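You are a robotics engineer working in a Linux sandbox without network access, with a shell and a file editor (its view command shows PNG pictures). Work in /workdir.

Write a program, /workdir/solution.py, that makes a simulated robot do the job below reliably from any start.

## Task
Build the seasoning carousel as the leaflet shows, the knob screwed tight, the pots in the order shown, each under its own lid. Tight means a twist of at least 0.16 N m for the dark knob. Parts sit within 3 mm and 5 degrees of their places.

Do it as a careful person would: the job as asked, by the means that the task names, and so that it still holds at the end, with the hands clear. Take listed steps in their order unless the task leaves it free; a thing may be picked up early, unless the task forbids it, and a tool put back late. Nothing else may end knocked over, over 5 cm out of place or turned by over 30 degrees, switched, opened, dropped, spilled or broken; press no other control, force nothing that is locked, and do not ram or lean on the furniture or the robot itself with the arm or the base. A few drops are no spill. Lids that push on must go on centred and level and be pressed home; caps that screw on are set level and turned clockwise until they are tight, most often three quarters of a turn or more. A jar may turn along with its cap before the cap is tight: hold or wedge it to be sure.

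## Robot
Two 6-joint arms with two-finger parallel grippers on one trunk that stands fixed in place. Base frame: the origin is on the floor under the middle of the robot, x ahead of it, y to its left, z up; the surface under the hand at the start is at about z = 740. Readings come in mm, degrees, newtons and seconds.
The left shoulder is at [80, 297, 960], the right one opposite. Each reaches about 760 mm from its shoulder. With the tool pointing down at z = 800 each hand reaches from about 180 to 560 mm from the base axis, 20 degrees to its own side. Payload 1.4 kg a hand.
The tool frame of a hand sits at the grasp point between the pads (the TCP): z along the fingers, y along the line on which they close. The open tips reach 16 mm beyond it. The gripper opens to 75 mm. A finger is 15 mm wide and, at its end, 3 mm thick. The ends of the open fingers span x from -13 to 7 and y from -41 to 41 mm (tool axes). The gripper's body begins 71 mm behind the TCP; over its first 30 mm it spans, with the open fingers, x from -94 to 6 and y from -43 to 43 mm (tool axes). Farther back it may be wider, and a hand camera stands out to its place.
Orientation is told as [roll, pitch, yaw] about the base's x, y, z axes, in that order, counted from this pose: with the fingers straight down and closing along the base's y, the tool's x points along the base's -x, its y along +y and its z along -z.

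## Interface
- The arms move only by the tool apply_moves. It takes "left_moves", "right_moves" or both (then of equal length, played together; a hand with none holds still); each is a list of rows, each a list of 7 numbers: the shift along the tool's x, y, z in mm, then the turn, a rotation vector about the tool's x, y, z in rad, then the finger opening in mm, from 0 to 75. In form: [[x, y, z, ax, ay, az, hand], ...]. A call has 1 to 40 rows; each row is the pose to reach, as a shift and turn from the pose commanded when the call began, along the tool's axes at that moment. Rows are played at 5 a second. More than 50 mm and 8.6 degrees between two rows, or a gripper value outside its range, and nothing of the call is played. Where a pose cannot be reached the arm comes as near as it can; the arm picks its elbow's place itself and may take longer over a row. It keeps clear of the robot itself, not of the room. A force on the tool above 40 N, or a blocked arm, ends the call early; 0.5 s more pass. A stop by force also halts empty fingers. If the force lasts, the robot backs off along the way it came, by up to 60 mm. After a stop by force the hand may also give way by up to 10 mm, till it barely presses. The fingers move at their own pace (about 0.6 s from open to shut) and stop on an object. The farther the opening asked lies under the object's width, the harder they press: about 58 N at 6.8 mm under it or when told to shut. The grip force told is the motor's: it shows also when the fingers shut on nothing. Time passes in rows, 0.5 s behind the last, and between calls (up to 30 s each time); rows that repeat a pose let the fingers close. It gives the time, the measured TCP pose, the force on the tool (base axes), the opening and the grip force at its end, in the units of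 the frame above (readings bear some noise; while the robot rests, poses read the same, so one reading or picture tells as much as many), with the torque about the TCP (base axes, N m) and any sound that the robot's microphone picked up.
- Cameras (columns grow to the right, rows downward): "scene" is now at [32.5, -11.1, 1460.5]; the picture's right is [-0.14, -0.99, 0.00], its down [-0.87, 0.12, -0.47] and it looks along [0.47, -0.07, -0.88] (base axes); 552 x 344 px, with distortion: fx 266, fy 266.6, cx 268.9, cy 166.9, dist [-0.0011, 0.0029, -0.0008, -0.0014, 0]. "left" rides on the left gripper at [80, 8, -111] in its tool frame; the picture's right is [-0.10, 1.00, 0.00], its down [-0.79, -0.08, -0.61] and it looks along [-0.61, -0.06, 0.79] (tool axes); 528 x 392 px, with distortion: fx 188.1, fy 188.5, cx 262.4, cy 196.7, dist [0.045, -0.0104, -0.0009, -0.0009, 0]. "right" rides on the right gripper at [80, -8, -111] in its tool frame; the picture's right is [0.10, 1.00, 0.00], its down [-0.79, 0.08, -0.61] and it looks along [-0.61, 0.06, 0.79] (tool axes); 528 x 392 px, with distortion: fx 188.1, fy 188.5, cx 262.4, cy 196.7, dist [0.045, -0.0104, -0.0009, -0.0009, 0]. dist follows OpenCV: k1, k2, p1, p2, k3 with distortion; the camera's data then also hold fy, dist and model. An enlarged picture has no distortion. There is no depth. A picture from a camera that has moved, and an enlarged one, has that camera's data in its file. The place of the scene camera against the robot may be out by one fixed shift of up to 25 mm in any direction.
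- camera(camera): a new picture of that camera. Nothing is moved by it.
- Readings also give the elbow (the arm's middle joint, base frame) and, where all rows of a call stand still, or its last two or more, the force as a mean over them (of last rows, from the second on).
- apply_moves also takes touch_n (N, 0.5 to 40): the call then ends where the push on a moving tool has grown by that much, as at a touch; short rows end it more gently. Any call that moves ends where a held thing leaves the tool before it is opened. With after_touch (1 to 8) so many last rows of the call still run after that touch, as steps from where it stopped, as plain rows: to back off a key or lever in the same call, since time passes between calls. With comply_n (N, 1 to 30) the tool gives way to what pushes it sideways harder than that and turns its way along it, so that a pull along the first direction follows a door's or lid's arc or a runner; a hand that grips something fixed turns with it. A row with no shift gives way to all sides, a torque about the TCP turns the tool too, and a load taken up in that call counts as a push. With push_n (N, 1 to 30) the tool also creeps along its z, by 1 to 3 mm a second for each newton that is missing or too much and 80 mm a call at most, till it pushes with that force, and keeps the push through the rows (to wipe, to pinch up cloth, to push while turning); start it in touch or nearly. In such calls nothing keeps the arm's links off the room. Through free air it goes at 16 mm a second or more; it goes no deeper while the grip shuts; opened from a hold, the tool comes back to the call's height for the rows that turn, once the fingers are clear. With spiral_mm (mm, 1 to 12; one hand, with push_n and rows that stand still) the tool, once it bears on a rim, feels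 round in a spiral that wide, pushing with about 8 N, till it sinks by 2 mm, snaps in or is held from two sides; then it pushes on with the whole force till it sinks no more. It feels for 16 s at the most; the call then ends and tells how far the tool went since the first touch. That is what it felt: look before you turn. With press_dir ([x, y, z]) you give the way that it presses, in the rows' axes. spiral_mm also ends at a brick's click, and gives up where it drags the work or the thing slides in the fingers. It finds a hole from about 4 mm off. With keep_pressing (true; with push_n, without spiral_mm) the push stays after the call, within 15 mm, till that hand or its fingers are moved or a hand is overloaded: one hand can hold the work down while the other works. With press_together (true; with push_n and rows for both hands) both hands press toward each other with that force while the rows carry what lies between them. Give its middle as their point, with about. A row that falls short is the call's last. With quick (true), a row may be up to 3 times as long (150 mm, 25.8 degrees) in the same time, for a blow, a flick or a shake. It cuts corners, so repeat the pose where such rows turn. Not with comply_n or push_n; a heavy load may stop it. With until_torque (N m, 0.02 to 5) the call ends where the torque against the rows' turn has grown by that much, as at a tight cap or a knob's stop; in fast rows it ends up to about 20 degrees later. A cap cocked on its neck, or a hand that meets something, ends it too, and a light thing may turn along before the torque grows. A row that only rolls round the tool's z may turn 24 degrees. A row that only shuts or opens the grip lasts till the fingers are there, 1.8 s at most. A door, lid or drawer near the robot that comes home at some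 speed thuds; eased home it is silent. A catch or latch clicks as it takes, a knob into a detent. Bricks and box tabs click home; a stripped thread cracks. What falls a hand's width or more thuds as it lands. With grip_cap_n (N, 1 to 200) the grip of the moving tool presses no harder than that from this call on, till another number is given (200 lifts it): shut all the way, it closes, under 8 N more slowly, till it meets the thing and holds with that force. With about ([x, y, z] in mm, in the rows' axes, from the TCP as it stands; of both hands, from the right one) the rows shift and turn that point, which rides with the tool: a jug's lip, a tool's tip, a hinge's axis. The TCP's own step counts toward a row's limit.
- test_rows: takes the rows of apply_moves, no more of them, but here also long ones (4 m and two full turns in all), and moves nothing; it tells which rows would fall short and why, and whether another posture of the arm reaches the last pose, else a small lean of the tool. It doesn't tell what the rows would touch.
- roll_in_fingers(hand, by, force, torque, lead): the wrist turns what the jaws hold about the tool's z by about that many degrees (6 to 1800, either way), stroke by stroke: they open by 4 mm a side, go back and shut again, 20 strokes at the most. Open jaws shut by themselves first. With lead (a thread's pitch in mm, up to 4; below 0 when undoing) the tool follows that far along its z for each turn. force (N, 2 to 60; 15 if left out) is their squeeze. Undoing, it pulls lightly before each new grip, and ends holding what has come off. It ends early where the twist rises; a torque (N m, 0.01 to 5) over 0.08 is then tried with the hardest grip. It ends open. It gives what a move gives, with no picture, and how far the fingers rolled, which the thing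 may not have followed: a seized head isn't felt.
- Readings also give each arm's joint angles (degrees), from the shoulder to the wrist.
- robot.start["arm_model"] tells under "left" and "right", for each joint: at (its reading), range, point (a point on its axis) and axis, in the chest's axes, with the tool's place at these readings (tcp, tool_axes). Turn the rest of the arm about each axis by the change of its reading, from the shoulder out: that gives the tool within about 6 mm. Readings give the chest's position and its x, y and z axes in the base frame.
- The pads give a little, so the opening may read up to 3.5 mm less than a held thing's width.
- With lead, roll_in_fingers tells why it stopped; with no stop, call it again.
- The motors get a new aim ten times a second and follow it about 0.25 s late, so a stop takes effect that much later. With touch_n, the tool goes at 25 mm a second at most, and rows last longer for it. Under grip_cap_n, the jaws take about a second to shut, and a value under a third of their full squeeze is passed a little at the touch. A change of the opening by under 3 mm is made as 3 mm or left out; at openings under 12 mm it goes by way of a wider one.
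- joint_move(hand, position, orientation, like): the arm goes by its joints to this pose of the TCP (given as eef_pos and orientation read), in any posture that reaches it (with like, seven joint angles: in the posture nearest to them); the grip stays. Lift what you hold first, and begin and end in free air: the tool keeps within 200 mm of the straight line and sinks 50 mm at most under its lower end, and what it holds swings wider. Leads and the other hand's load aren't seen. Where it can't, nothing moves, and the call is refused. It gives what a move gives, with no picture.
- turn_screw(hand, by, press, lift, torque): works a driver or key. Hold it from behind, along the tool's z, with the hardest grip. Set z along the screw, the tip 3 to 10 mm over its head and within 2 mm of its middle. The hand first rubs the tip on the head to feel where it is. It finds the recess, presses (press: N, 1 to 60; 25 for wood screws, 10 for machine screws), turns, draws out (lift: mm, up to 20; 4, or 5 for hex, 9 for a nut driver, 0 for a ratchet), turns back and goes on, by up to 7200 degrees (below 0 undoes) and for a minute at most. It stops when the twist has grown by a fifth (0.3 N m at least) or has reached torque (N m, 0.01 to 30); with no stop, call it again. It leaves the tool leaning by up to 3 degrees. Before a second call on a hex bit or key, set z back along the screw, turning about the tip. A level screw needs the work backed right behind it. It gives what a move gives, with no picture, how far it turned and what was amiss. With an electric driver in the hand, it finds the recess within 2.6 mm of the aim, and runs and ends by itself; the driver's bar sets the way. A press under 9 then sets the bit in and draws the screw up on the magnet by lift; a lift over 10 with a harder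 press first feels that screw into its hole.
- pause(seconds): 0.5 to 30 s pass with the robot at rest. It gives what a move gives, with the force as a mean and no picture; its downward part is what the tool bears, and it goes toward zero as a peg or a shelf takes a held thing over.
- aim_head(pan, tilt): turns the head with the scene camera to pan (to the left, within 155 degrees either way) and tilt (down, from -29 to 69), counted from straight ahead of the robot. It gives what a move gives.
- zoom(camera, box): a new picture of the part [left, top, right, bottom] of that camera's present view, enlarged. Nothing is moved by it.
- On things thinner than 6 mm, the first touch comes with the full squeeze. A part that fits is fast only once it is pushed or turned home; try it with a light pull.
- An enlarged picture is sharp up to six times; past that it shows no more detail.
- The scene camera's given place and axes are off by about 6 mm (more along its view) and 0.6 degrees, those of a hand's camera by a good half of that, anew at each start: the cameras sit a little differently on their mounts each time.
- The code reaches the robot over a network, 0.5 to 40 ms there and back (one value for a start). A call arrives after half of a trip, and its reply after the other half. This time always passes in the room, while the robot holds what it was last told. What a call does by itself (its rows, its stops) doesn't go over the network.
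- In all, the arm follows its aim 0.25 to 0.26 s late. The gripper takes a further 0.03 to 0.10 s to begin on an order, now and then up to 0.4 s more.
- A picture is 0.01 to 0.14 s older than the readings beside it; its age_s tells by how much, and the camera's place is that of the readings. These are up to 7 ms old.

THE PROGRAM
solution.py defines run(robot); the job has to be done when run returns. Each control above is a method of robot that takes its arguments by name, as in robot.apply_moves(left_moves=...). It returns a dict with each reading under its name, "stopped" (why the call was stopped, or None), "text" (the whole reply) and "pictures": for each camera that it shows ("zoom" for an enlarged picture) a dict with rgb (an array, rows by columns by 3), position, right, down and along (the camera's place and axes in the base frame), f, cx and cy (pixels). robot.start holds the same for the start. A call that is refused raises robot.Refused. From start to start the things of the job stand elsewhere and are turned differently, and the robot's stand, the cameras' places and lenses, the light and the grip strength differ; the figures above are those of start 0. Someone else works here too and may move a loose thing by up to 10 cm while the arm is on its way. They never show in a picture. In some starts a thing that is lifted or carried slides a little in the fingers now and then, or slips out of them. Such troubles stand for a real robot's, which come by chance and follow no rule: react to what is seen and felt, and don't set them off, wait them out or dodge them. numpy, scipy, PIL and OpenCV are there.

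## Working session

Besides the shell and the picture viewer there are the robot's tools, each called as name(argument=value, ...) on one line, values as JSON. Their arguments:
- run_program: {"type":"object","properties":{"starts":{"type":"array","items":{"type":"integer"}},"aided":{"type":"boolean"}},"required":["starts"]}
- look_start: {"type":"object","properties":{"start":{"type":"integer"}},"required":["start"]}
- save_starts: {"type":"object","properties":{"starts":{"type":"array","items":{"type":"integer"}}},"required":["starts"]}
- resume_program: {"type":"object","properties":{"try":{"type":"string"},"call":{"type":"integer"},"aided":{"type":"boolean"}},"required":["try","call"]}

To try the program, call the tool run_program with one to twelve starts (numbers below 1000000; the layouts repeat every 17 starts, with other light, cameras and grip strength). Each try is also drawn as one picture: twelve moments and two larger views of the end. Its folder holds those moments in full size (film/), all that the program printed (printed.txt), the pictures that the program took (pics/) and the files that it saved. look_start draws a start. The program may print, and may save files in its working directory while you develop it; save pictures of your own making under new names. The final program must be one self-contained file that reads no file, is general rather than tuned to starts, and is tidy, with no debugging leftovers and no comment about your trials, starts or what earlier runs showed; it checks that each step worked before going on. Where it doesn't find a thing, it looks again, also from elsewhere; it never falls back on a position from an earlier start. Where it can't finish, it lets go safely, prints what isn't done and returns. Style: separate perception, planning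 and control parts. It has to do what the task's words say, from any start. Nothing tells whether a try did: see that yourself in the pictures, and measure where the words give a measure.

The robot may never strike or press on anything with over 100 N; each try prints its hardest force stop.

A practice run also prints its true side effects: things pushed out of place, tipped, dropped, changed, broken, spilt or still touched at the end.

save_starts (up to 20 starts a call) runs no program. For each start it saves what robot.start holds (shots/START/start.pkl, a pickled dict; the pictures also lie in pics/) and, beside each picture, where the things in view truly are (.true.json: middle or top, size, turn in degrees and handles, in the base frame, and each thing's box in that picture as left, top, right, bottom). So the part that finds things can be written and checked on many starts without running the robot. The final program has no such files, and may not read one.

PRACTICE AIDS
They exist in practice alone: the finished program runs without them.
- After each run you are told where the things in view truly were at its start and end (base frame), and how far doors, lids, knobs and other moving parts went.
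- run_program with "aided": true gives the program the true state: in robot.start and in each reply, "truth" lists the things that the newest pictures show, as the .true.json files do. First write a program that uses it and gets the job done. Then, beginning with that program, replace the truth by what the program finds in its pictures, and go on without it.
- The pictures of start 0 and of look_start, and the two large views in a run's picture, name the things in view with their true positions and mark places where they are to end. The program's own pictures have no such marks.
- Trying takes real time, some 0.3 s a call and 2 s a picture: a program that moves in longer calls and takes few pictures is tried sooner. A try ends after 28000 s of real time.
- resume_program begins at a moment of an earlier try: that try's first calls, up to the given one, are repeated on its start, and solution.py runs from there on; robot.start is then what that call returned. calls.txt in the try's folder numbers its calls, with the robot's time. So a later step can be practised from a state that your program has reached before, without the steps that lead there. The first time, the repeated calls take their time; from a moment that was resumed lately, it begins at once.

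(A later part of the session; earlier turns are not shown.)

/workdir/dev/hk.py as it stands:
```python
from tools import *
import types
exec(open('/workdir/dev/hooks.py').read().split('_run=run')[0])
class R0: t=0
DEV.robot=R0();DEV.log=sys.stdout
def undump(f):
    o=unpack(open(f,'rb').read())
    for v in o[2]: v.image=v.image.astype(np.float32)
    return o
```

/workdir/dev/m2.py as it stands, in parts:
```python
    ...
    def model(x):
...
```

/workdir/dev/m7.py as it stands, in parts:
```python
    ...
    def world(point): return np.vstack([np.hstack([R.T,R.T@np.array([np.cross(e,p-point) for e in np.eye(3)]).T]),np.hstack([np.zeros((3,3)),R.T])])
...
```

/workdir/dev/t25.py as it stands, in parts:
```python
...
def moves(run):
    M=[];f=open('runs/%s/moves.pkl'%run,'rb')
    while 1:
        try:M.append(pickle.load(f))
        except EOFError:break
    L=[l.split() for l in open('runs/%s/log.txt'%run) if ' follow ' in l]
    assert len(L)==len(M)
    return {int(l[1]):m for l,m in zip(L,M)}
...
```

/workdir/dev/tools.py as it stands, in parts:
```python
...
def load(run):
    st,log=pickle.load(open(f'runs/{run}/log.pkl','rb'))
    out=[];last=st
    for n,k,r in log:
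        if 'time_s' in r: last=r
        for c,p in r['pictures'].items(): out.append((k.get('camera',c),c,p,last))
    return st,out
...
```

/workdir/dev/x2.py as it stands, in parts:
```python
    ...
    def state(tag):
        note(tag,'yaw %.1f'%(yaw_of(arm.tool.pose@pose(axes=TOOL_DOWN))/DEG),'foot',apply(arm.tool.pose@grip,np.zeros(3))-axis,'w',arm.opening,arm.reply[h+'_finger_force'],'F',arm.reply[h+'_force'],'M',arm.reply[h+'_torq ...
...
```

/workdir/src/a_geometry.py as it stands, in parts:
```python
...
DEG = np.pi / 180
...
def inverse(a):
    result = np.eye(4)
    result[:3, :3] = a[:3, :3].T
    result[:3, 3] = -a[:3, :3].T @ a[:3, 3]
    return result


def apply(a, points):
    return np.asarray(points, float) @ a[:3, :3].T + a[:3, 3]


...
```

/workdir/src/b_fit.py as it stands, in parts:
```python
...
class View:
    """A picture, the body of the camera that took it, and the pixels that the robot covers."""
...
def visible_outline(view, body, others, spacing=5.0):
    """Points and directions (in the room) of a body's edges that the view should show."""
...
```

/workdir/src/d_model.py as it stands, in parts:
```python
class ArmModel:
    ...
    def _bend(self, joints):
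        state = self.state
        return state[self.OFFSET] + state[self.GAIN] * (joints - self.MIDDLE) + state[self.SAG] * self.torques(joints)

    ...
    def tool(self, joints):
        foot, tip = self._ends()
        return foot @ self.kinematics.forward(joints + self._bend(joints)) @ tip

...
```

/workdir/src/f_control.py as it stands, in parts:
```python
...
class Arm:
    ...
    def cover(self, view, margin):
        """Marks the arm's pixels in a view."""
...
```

```bash
cd /workdir; grep -A1 "stopped\|TROUBLE" runs/033_start75/log.txt | cut -c1-250 | head; cat > dev/t55.py <<'E'
from hk import *
job,arm,views,loose=undump('/workdir/runs/033_start75/d_0098.bin')
f=open('/workdir/runs/033_start75/moves.pkl','rb');R=[]
try:
    while 1:R.append(pickle.load(f))
except EOFError:pass
r=[r for r in R if len(r[5])==44][0]
print('before',r[3]/DEG,'was',r[4]/DEG, 'bias',arm.friction.state.T/DEG, 'model',arm.model._bend(arm.joints)/DEG)
for q in r[5][:24]: print((q/DEG).round(1),arm.model.tool(q)[:3,3].round())
E
cd dev; python t55.py; sed -n '97,103p' ../runs/033_start75/calls.txt
```

```text
  99  168.0 stopped stopped in row 14 (left hand): the arm was blocked (hand on something outside); the commanded pose is now the measured one time_s: 168.0
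left_eef_pos: [717.7, 81.1, 727.2]
--
 100  168.8 TROUBLE the left arm was stopped (stopped in row 14 (left hand): the arm was blocked (hand on something outside); the commanded pose is now the measured one)
 101  177.4 SOUND ['heard: thud, thud', 'stops so far: 1']
before [17.77 94.93 18.02 19.11 87.02 -2.5 ] was [17.72 91.87 21.11 15.63 87.1  -2.6 ] bias [[-0.13  0.17 -0.28  0.14 -0.03 -0.09]
 [ 0.11 -0.08 -0.02 -0.01  0.01  0.07]] model [-0.7   0.88  0.73 -6.95 -0.66  0.6 ]
[17.7 93.9 18.8 18.6 87.1 -2.6] [706.  85. 730.]
[17.7 93.9 19.9 18.6 87.1 -2.6] [702.  86. 722.]
[17.7 93.9 21.5 18.7 87.1 -2.6] [696.  88. 710.]
[17.7 93.9 23.1 18.7 87.1 -2.6] [689.  90. 699.]
[17.7 93.9 24.7 18.7 87.1 -2.6] [683.  92. 688.]
[17.7 93.4 26.  18.4 87.1 -2.6] [680.  93. 686.]
[17.7 90.2 26.  17.3 87.1 -2.6] [697.  88. 725.]
[17.3 87.  26.7 17.  87.1 -2.6] [709.  89. 758.]
[17.3 85.1 28.3 18.5 86.5 -2.6] [705.  89. 765.]
[17.3 82.6 29.9 19.5 86.5 -3. ] [705.  89. 781.]
[17.3 78.1 30.4 23.5 86.5 -3. ] [704.  90. 818.]
[17.2 76.8 31.  24.3 86.5 -3. ] [703.  90. 827.]
[17.2 76.  32.6 22.5 87.5 -3. ] [706.  93. 831.]
[17.1 75.2 34.2 21.8 87.5 -3. ] [705.  94. 831.]
[17.1 74.3 35.8 21.2 87.5 -3. ] [703.  95. 831.]
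[17.  73.5 37.4 20.5 87.5 -3.1] [702.  96. 831.]
[17.  72.6 39.1 19.9 87.5 -3.1] [700.  97. 831.]
[16.9 71.  42.1 18.8 87.5 -3.1] [696. 100. 831.]
[16.7 69.4 45.  17.7 87.5 -3.1] [692. 103. 831.]
[16.5 67.2 49.2 16.4 87.6 -3.1] [686. 107. 830.]
[16.2 64.5 54.2 14.9 87.6 -3.1] [678. 113. 830.]
[15.8 61.  60.3 13.2 87.7 -3.1] [666. 122. 830.]
[15.1 56.6 68.  11.5 87.8 -3.1] [649. 134. 830.]
[14.1 51.1 77.4  9.9 87.9 -3.2] [624. 152. 829.]
97 164.0 s apply_moves
98 164.0 s camera
99 168.0 s apply_moves
100 168.8 s joint_move
101 177.4 s apply_moves
102 178.9 s apply_moves
103 178.9 s zoom
```

```bash
cd /workdir; cat > dev/t56.py <<'E'
from hk import *
import collections
S=collections.defaultdict(list)
for d in sorted(glob.glob('/workdir/runs/031_*')):
    for l in open(d+'/log.txt'):
        if l[12:].startswith('align 5') or l[12:].startswith('align 13'):
            job,arm,views,loose=undump('%s/d_%04d.bin'%(d,int(l[:4])))
            part=arm.held;h=job.eyes.head;p=apply(inverse(h.camera.pose),part.position)
            v=View({'rgb':np.zeros((347,552,3)),'f':1500,'cx':276-1500*p[0]/p[2],'cy':173-1500*p[1]/p[2]},h.camera)
            n0=len(visible_outline(v,part,[])[0]);arm.cover(v,5);n=len(visible_outline(v,part,job.world.things)[0])
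            v=views[0];m=len(visible_outline(v,part,job.world.things)[0])
            S[part.kind].append('%d/%d'%(100*n/n0,m))
for k in S: print(k,' '.join(S[k][:45]))
E
cd dev; python t56.py
```

```text
bush 48/51 47/56 43/56 50/51 50/56 49/56 28/57 28/57 46/47 46/47
cage 43/215 43/215 44/215 45/219 45/219 45/208 49/205 47/205 47/205 45/218 44/212 39/214
ball 4/6 17/6 4/6 4/5 9/6 0/6 9/6 4/6 9/6 9/6 0/6 0/5 0/4 4/6
platter 41/430 28/434 28/435 21/412 42/358 41/356 42/422
knob 21/37 20/38 20/38 21/38 22/37 22/37 18/34 18/34 14/35 15/35 12/38
pot 30/66 28/65 27/65 27/65 14/69 4/76 11/19 7/15 11/43 16/72 18/72 34/68 33/68 27/62 25/62 26/62 21/67 21/67 32/63 32/64 31/65 0/29 19/69 32/65 35/63 35/63 32/72 29/57 30/67 0/53 0/53
lid 17/24 50/32 51/28 48/28 52/28 46/32 46/32 45/32 45/31 45/30 45/30 39/33 39/33 50/29 44/33 0/25 26/25 23/25 43/26 39/30 39/29 45/29 43/29 44/29 41/29 43/29 40/29 51/28 50/27 50/27 51/31 52/31 52/34 52/34 51/32 50/31
```

```bash
cd /workdir; ls; wc -l src/*.py
```

```text
build.py
dev
pics
plot.py
reach.py
runs
sheet.py
shots
solution.py
src
src_bak_1600
src_v1
start0
   378 src/a_geometry.py
   242 src/b_fit.py
   320 src/c_find.py
   166 src/d_model.py
   280 src/e_plan.py
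   283 src/f_control.py
   500 src/g_job.py
  2169 total
```

```bash
cd /workdir; cat src/g_job.py
```

```text
class Eyes:
    """Keeps what is known of the room, and of the hands' true places, up to date with the cameras."""

    LOOKOUTS = (((400, 150, 930), -24, 10), ((430, 400, 900), -15, 25), ((520, 0, 900), -8, 30))
    SEARCH = (((330, 120, 900), -20, 0), ((380, 420, 900), 10, 10), ((600, 400, 900), 5, 35), ((620, 170, 900), -35, 35))
    HEAD_AIMS = ((0, 55), (6, 52), (-6, 57))
    FINGER_BOX = [176, 140, 352, 270]
    HEAD_SPREAD = np.array([13, 13, 18, 0.012, 0.012, 0.012])

    def __init__(self, robot, arms, world):
        self.robot, self.arms, self.world = robot, arms, world
        self.head = self.order = None

    def first_survey(self):
        """Finds the things and reads the leaflet; if the base or the leaflet doesn't show, turns the head and tries again."""
        for pan, tilt in self.HEAD_AIMS:
            self.world.clear()
            self.head = Head(self.robot, pan, tilt)
            view = self.head.panorama()
            self.world.find_missing(view, self.HEAD_SPREAD, 30.0)
            self.order = read_leaflet(view)
            note("survey, missing", [body.name for body in self.world.missing], self.order)  # dbg
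            show(view, self.world.things, "survey")  # dbg
            dump(DEV.job, None, [view], {})  # dbg
            if self.order and self.world.base.local is not None:
                return
        raise Trouble("the base or the leaflet isn't to be seen")

    def survey(self, seated):
        """Parks the arms, checks the loose things and some seated ones, and looks for what is missing."""
        world = self.world
        for arm in self.arms:
            arm.park(world.things)
        view = self.head.panorama()
        dump(DEV.job, None, [view], {})  # dbg
        world.verify(view, self.HEAD_SPREAD / 100, seated)
        lost = [body.name for body in world.missing]  # dbg
        world.find_missing(view, self.HEAD_SPREAD / 100)
        note("survey, lost", lost, "missing", [body.name for body in world.missing])  # dbg
        show(view, world.things, "survey")  # dbg

    def _visit(self, arm, lookout):
        (x, y, z), azimuth, lean = lookout
        goal = pose((x, y * arm.side, z), leaning(azimuth * arm.side * DEG, lean * DEG))
        arm.travel(route(arm, goal, self.world.things, 30, 40))
        arm.rest()

    def calibrate(self, arm):
        """Learns where a hand and its camera truly are, from a few looks over the table."""
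        mounted = False
        for lookout in self.LOOKOUTS:
            self._visit(arm, lookout)
            mounted = mounted or calibrate_mount(arm.view(self.FINGER_BOX), arm.tool, arm.opening)
            self.look(arm, {})
        arm.park(self.world.things)

    def search(self, wanted):
        """Looks for missing parts from elsewhere, with the hands' cameras."""
        for arm in self.arms:
            for lookout in self.SEARCH:
                if any(part.local is not None for part in wanted):
                    break
                self._visit(arm, lookout)
                fit = self.look(arm, {})
                if fit:
                    self.world.find_missing(fit.views[0], np.zeros(6))
            arm.park(self.world.things)

    def _fit(self, arm, loose, from_head):
        views, things = [arm.view()], self.world.things
        arm.cover(views[0], 2)
        if from_head is not None:
            views.append(self.head.close_up(from_head.position, from_head.shape.radius + 25))
            arm.cover(views[1], 5)
            loose = {**loose, self.head.camera: self.HEAD_SPREAD / 200}
        spread = arm.model.spread(arm.joints)
        doubt = np.sqrt(np.diag(spread)[3:].max())
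        dump(DEV.job, arm, views, loose)  # dbg
        before = {body: body.pose for body in [arm.tool, *loose]}  # dbg
        if doubt > 0.7 * DEG:
            fixed = [body for body in things if body is not arm.held]
            arm.tool.local = search_turn(views[0], fixed, min(3 * doubt, 10 * DEG)) @ arm.tool.local
        for body in loose:
            if body is arm.held:
                search_slide(views[0], body, things)
            elif body.kind == "platter" and body.parent is self.world.base:
                search_spin(views[0], body, things)
        fit = Fit(views, things, {arm.tool: spread, **loose}, reaches=(12, 9, 6, 4, 3, 2, 2))
        note("look %.2f %d" % (fit.agreement(), sum(fit.support.values())), *["| %s %.2f %s" % (body.name, fit.agreement(body) if body.kind else fit.surprise(body), twist_between(before[body], body.pose) / np.r_[1, 1, 1, DEG, DEG, DEG]) for body in before if body is not self.head.camera and body.kind != "base"])  # dbg
        for view in views:  # dbg
            show(view, things, "look")  # dbg
        return fit

    def look(self, arm, loose, from_head=None):
        """Sets a hand's pose and those of some loose things right by the hand's camera; gives the fit, if it is good.

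        A picture that is far from what was expected may have caught the arm before it was at rest, and is taken again.
        """
        before = {body: body.local for body in [self.head.camera, *loose]}
        for attempt in range(3):
            if attempt == 2:
                arm.model.loosen()
            fit = self._fit(arm, loose, from_head)
            moved = [None] + [body for body in fit.samples if body.parent is None]
            agreement = max(fit.agreement(*(other for other in fit.samples if body not in other.lineage()))
                            for body in moved)
            if agreement > 0.55 and (attempt or fit.surprise(arm.tool) < 4):
                arm.model.learn(arm.joints, arm.tool.pose, fit.spread(arm.tool))
                return fit
            for body, local in before.items():
                body.local = local
            arm.rest()
        return None


def grip_spread(part, scale):
    """The covariance of a held part's pose: it can slide and swing between the pads."""
    lever = np.block([[np.eye(3), np.cross(np.eye(3), apply(inverse(part.local), PAD_MIDDLE))], [np.zeros((3, 3)), np.eye(3)]])
    own = lever @ np.kron(np.eye(2), part.local[:3, :3].T)
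    swing = 0.0 if part.shape.sphere else DEG
    spread = own @ np.diag(np.square([2, 0.4, 2, 0.6 * swing, 2.5 * swing, 0.6 * swing])) @ own.T
    spread[5, 5] += (2 * swing) ** 2
    return spread * scale ** 2


def support_spreads(seat):
    """The things under a seat, and how far they may be from where they are thought to be."""
    return {body: [0.3, 0.3, 0.2, 0.1 * DEG, 0.1 * DEG, 2 * DEG * (body.kind in ("cage", "platter"))]
            for body in seat.lineage()[1:]}


class Hands:
    """Takes parts up, sets them on their seats and screws the knob down, checking each by sight and touch."""

    TIGHT = 0.25  # N m beyond the joints' friction
    SCREW_GRIP = 36.0  # N; the pads slip on the knob at about 0.35 N m

    def __init__(self, arms, world, eyes):
        self.arms, self.world, self.eyes = arms, world, eyes
        self.doubted = set()

    def approach(self, arm, goal):
        for other in self.arms:
            if other is not arm:
                other.park(self.world.things)
        arm.travel(route(arm, goal, self.world.things))

    def watch(self, arm, loose, needed, from_head=None):
        """Looks with a hand's camera, and makes sure that a thing on the table still is where it was."""
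        fit = self.eyes.look(arm, loose, from_head)
        if not fit:
            raise Trouble(f"the {arm.hand} camera doesn't show what it should")
        stack = self.world.stack(needed)
        note("watch", needed.name, "%.2f" % fit.agreement(*stack), level=2)  # dbg
        if stack and fit.agreement(*stack) < 0.35 - 0.2 * (needed in self.doubted):
            self.doubted.add(needed)
            raise Trouble(f"the {needed.name} isn't where it was")
        return fit

    def check_place(self, arm, part):
        """Looks at a loose part under the hand, and makes sure that neither it nor a thing near it was moved."""
        fit = self.watch(arm, {part: resting_spread(part.pose, 2.0)}, part)
        for body in fit.samples:
            near = np.linalg.norm(body.position - part.position) < body.shape.radius + 150
            if near and body.parent is None and body not in self.doubted \
                    and fit.samples[body] > 12 and fit.agreement(*self.world.stack(body)) < 0.2:
                self.doubted.add(body)
                raise Trouble(f"the {body.name} isn't where it was")

    def pick(self, move):
        arm, part, handling = move.arm, move.part, HANDLING[move.part.kind]

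        def grasp(height):
            return shifted(grasp_poses(part.kind, part.position, move.pick), UP * height)
        over, opening = part.shape.height - handling.tip, opening_for(part.kind, move.pick)
        arm.grip = opening
        self.approach(arm, grasp(over + 22))
        for height in (over + 6, over / 2):
            self.check_place(arm, part)
            arm.aim(grasp(height), PAD_MIDDLE)
            arm.settle(grasp(height), PAD_MIDDLE, 2.5)
        for _ in range(3):
            arm.aim(grasp(0), PAD_MIDDLE)
            arm.settle(grasp(0), PAD_MIDDLE, 1.5)
            note("grasp off", arm.offset(grasp(0), PAD_MIDDLE))  # dbg
            arm.set_grip(handling.width - 9, grip_cap_n=200)
            note("width", arm.opening, arm.reply[arm.hand + "_finger_force"], arm.offset(grasp(0), PAD_MIDDLE))  # dbg
            if abs(arm.opening + 1.5 - handling.width) < 3.5 and np.linalg.norm(arm.offset(grasp(0), PAD_MIDDLE)) < 5:
                break
            arm.set_grip(opening, relax=True)
            self.check_place(arm, part)
        else:
            raise Trouble(f"the fingers missed the {part.name}")
        part.attach(arm.tool)
        axis = part.local[:3, 2]
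        middle = part.local[:3, 3] + axis * ((PAD_MIDDLE - part.local[:3, 3]) @ axis)
        part.local = turned(shifted(part.local, (0, -middle[1], 0)), np.cross(axis, axis * (1, 0, 1)), middle * (1, 0, 1))
        arm.hold(part)
        self.doubted.clear()

    def align(self, move):
        """Brings a held part over its seat, looking and correcting on the way down; tells whether it got there."""
        arm, part, seat, handling = move.arm, move.part, move.seat, HANDLING[move.part.kind]
        tolerance = handling.tolerance if seat.parent else 4.0

        def goal(height):
            return shifted(entering_pose(part, seat, move.put), UP * (entry_height(seat) + height))
        height = 24
        self.approach(arm, goal(height))
        for turn in range(6):
            if not arm.holds:
                raise Trouble(f"the {part.name} slipped out")
            loose = {part: grip_spread(part, 0.5 if turn else 1), **support_spreads(seat)}
            self.watch(arm, loose, seat.lineage()[-1], part if part.shape.radius > 30 and seat.parent else None)
            point = apply(part.local, UP * part.shape.sphere)
            offset = arm.offset(goal(height), point)
            note("align", height, offset, "tilt %.1f" % (tilt_of(part.pose) / DEG))  # dbg
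            if height <= 6 and np.linalg.norm(offset[:2]) < tolerance + 0.15 * turn:
                break
            height = 13 if height > 13 and np.linalg.norm(offset[:2]) > 4 else 5
            arm.aim(goal(height), point)
            arm.settle(goal(height), point, tolerance, 2)
            if height == 5 and tolerance > 1.2:
                break
        return np.linalg.norm(arm.offset(goal(height), point)[:2]) < tolerance + 2

    def lower(self, move):
        """Lets a held part straight down, in steps short enough to meet a rim gently; tells whether it went in."""
        arm, part, seat = move.arm, move.part, move.seat
        point = apply(part.local, UP * part.shape.sphere)
        if release_height(part.kind, seat):
            goal = shifted(placing_pose(part, seat, move.put), UP * release_height(part.kind, seat))
            arm.aim(goal, point)
            arm.settle(goal, point, 1.8)
            note("release at", arm.offset(goal, point))  # dbg
            return np.linalg.norm(arm.offset(goal, point)[:2]) < 4

        def height(tool):
            return apply(tool, point)[2] - part.shape.sphere - seat.position[2]
        level, end = arm.tool.pose, -2.0
        if dips(seat):
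            level = placing_pose(part, seat, move.put)
            dipped = shifted(entering_pose(part, seat, move.put), UP * (entry_height(seat) - 4.5))
            forward = np.cross(dipped[:3, 1], UP)
            arm.slide(dipped, 30, free=False)
            note("dipped", arm.offset(dipped, point), arm.reply[arm.hand + "_force"])  # dbg
            arm.slide(shifted(dipped, forward * (SHORT["lid"] + 2.5) - UP * 2), 20, free=False)
            note("forward", part.position - seat.position, arm.reply[arm.hand + "_force"])  # dbg
        for stop in [*np.arange(entry_height(seat) - 7, end + 4, -18), end]:
            arm.slide(shifted(level, UP * (stop - height(level))), free=False)
            reached = height(arm.tool.pose)
            note("lower to %.1f: %.1f" % (stop, reached), (part.position - seat.position)[:2], arm.reply[arm.hand + "_force"])  # dbg
            if reached > max(stop, 0) + 4:
                return not seat.parent or reached < entry_height(seat) - 8
        return True

    def release(self, arm, part):
        """Opens the fingers and lifts them off a part."""
        arm.set_grip(HANDLING[part.kind].width + 2 * FINGER_ROOM - 4, relax=True)
        arm.hold(None)
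        if part.parent is arm.tool:
            part.attach(None)
        arm.slide(shifted(arm.tool.pose, UP * (part.shape.height - HANDLING[part.kind].tip + 15)), 100)

    def check_seat(self, move):
        """Looks whether a part sits on its seat; one that doesn't stays loose where it is."""
        arm, part, seat = move.arm, move.part, move.seat
        part.local = upright(seat.position, yaw_of(part.pose))
        if not seat.parent:
            self.eyes.look(arm, {part: resting_spread(part.pose, 2.5)})
            return
        part.attach(seat.parent)
        if part.shape.sphere:
            return
        fit = self.eyes.look(arm, {part: [2, 2, 3, 3 * DEG, 3 * DEG, 3 * DEG], **support_spreads(seat)}, part)
        offset = part.position - seat.position
        note("seated", part.name, offset, "tilt %.1f" % (tilt_of(part.pose) / DEG))  # dbg
        if not fit or fit.agreement(part) < 0.4:
            raise Trouble(f"the {part.name} doesn't show on its seat")
        if np.linalg.norm(offset) > 3 or tilt_of(part.pose) > 5 * DEG:
            part.attach(None)
            raise Trouble(f"the {part.name} isn't home")
        part.local = seat.local @ upright((0, 0, 0), yaw_of(part.local))

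    def put(self, move):
        for _ in range(4):
            if self.align(move) and self.lower(move):
                break
        else:
            raise Trouble(f"the {move.part.name} doesn't go in")
        self.release(move.arm, move.part)
        self.check_seat(move)

    def stroke(self, arm, knob, sweep, grip):
        """Turns the hand about the knob with a grip, and back open; gives the twist, infinite if the pads rolled off."""
        width, grasps = HANDLING["knob"].width, grasp_poses("knob", knob.position, sweep)
        arm.settle(grasps[0], PAD_MIDDLE, 1.5)
        if grip:
            arm.set_grip(width - 9, grip_cap_n=grip)
            if abs(arm.opening - width) > 3:
                raise Trouble("the fingers missed the knob")
        twist = np.inf
        with contextlib.suppress(Trouble):
            arm.travel(grasps, 200, free=not grip)
            if np.linalg.norm(arm.offset(grasps[-1], PAD_MIDDLE)[:2]) < 7:
                twist = arm.twist(knob.position)
        note("stroke", len(sweep), grip, "twist %.2f" % twist, "z %.1f" % (knob.local[2, 3] - 66.8), arm.offset(grasps[-1], PAD_MIDDLE), arm.opening, arm.reply[arm.hand + "_finger_force"], "lead5 %.1f" % (arm.lead[5] / DEG))  # dbg
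        if grip:
            arm.set_grip(width + 14, relax=True)
        arm.travel(grasps[(sweep * arm.tool.pose[:3, :3]).sum(axis=(1, 2)).argmax()::-1], 240)
        return twist

    def tighten(self, arm, knob, sweep):
        """Runs the knob down with long strokes; once it is stiff, short ones tighten it and measure the twist."""
        loose, short = {knob: [0, 0, 1.2, 0, 0, 0]}, sweep[:6]
        arm.grip = HANDLING["knob"].width + 14
        self.approach(arm, shifted(grasp_poses("knob", knob.position, sweep[0]), UP * 35))
        self.watch(arm, loose, self.world.base)
        idle = min(self.stroke(arm, knob, short, 0), 0.15)
        firm, stiff, grip = 0, False, self.SCREW_GRIP
        for count in range(int(10 * 360 / (5 * len(sweep) - 5)) + 25):
            if count % 4 == 0:
                self.watch(arm, {**loose, **support_spreads(knob)}, self.world.base)
                stiff |= knob.local[2, 3] < SEAT_HEIGHTS["knob"] + 0.8
            twist = self.stroke(arm, knob, short if stiff else sweep, grip) - idle
            firm = firm + 1 if stiff and self.TIGHT < twist < np.inf else 0
            if firm == 2:
                break
            if stiff and 0.6 * self.TIGHT < twist <= self.TIGHT:
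                grip += 8
            stiff = twist > 0.4 * self.TIGHT
        self.release(arm, knob)
        self.eyes.look(arm, loose, knob)
        note("knob z %.1f" % (knob.local[2, 3] - 66.8), firm)  # dbg
        if firm < 2 or knob.local[2, 3] > SEAT_HEIGHTS["knob"] + 3:
            raise Trouble("the knob doesn't screw home")


# =====================================================================================
# The job
# =====================================================================================

class Job:
    """Works through the leaflet's steps, and takes up again those that didn't hold."""

    SETBACKS = 12

    def __init__(self, robot):
        self.robot, self.world = robot, World()
        self.arms = [Arm(robot, hand) for hand in HANDS]
        self.eyes = Eyes(robot, self.arms, self.world)
        self.hands = Hands(self.arms, self.world, self.eyes)
        self.move, self.unchecked, self.tight = None, [], False

    def steps(self):
        """The leaflet's steps, each as a list of groups of like parts; the far pots come first."""
        world, order = self.world, self.eyes.order or dict.fromkeys(HUES, 0.0)
        colours = sorted(order, key=lambda colour: -np.cos(order[colour]))
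        return [[[world.bush]], [[world.cage]], [world.balls], [[world.platter]], [[world.knob]],
                [[world.pots[colour]] for colour in colours], [[world.lids[colour]] for colour in colours]]

    def seats(self, part):
        """The free seats that a part may take."""
        world = self.world
        if part.kind == "ball":
            seats = [seat_on(world.cage, "ball", hole) for hole in HOLES]
            return [seat for seat in seats
                    if not any(ball.parent and np.allclose(ball.local[:2, 3], seat.local[:2, 3], atol=5) for ball in world.balls)]
        if part.kind == "pot":
            placed = [pot for pot in world.pots.values() if pot.parent is world.platter]
            turn = -yaw_of(world.platter.pose)
            if placed:
                turn = np.arctan2(placed[0].local[1, 3], placed[0].local[0, 3]) - self.eyes.order[placed[0].colour]
            direction = rotation(UP * (self.eyes.order[part.colour] + turn))[:2, 0]
            return [seat_on(world.platter, "pot", POCKETS[(POCKETS @ direction).argmax()])]
        return [seat_on(world.pots[part.colour] if part.kind == "lid" else world.base, part.kind)]

    def seek(self, parts):
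        """Looks for missing parts with the hands and with the head in turn, till one of them shows."""
        for look_again in (lambda: self.eyes.search(parts), self.inspect) * 2:
            look_again()
            if any(part.local is not None for part in parts):
                return
        raise DeadEnd(f"the {parts[0].name} isn't to be seen")

    def bring(self, parts):
        """Makes the next move that brings one of some like parts to its seat."""
        found = [part for part in parts if part.local is not None]
        if not found:
            self.seek(parts)
            return
        move = Planner(self.arms, self.world).next_move(found, self.seats(found[0]))
        if move is None:
            raise DeadEnd(f"the {found[0].name} is out of reach")
        note("MOVE", move.part.name, move.arm.hand, "cost %.1f" % move.cost, describe(move.pick), describe(move.put), move.part.position, "->", move.seat.position)  # dbg
        self.move = move
        self.hands.pick(move)
        self.unchecked.append(move.part)
        self.hands.put(move)

    def screw(self):
        plan = Planner(self.arms, self.world).stroke(self.world.knob)
        if plan is None:
            raise DeadEnd("the knob is out of reach")
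        arm, sweep = plan
        note("SCREW", arm.hand, describe(sweep[0]), describe(sweep[-1]))  # dbg
        self.hands.tighten(arm, self.world.knob, sweep)
        self.tight = True

    def inspect(self):
        """Surveys the table, with the parts that were set down since the last time and the tops of the pots."""
        world = self.world
        tops = [world.lids[colour] if world.lids[colour].parent else world.pots[colour] for colour in HUES]
        self.eyes.survey({*self.unchecked, *tops})
        self.unchecked = []

    def advance(self):
        """Does the next thing that is still to do; tells whether there was one."""
        for step in self.steps():
            for group in step:
                parts = [part for part in group if part.parent is None]
                if parts:
                    self.bring(parts)
                    return True
            if any(part in self.unchecked for group in step for part in group):
                self.inspect()
                return True
            if step[0][0] is self.world.knob and not self.tight:
                self.screw()
                return True
        return False

    def free_hands(self):
        """Sets down what a hand still holds; a part that has left the hand over its seat is looked for there."""
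        for arm in self.arms:
            part, move = arm.held, self.move
            if part and arm.holds:
                with contextlib.suppress(Trouble):
                    self.hands.put(Planner(self.arms, self.world).set_aside(move))
            if arm.held:
                over_seat = np.linalg.norm((part.position - move.seat.position)[:2]) < 12
                self.hands.release(arm, part)
                if over_seat:
                    with contextlib.suppress(Trouble):
                        self.hands.check_seat(move)
                else:
                    self.world.forget(part)
            if arm.grip < arm.opening - 3:
                arm.set_grip(arm.opening + 12, relax=True)

    def prepare(self):
        for arm in self.arms:
            arm.set_command(arm.park_pose)
            arm.parked = True
        self.eyes.first_survey()
        for arm in self.arms[::-1]:
            self.eyes.calibrate(arm)

    def build(self):
        """Goes on till all is done; after too many setbacks, raises the last of them."""
        setbacks, upset = 0, False
        while True:
            try:
                if upset:
                    self.free_hands()
                    self.inspect()
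                    upset = False
                checkpoint(self)  # dbg
                if not self.advance():
                    return
            except (Trouble, self.robot.Refused) as trouble:
                note("TROUBLE", trouble)  # dbg
                setbacks, upset = setbacks + 1, True
                if setbacks > self.SETBACKS or isinstance(trouble, DeadEnd):
                    raise

    def withdraw(self):
        with contextlib.suppress(Trouble, self.robot.Refused):
            self.free_hands()
        for arm in self.arms:
            with contextlib.suppress(Trouble, self.robot.Refused):
                arm.park(self.world.things)

    def undone(self):
        parts = [part.name for step in self.steps() for group in step for part in group if part.parent is None]
        return parts + ["tightening the knob"] * (not self.tight)


def run(robot):
    job = Job(robot)
    DEV.job = job  # dbg
    try:
        job.prepare()
        job.build()
        print("The carousel is built.")
    except (Trouble, robot.Refused) as trouble:
        job.withdraw()
        print(f"Gave up: {trouble}. Not done: {', '.join(job.undone())}.")
```

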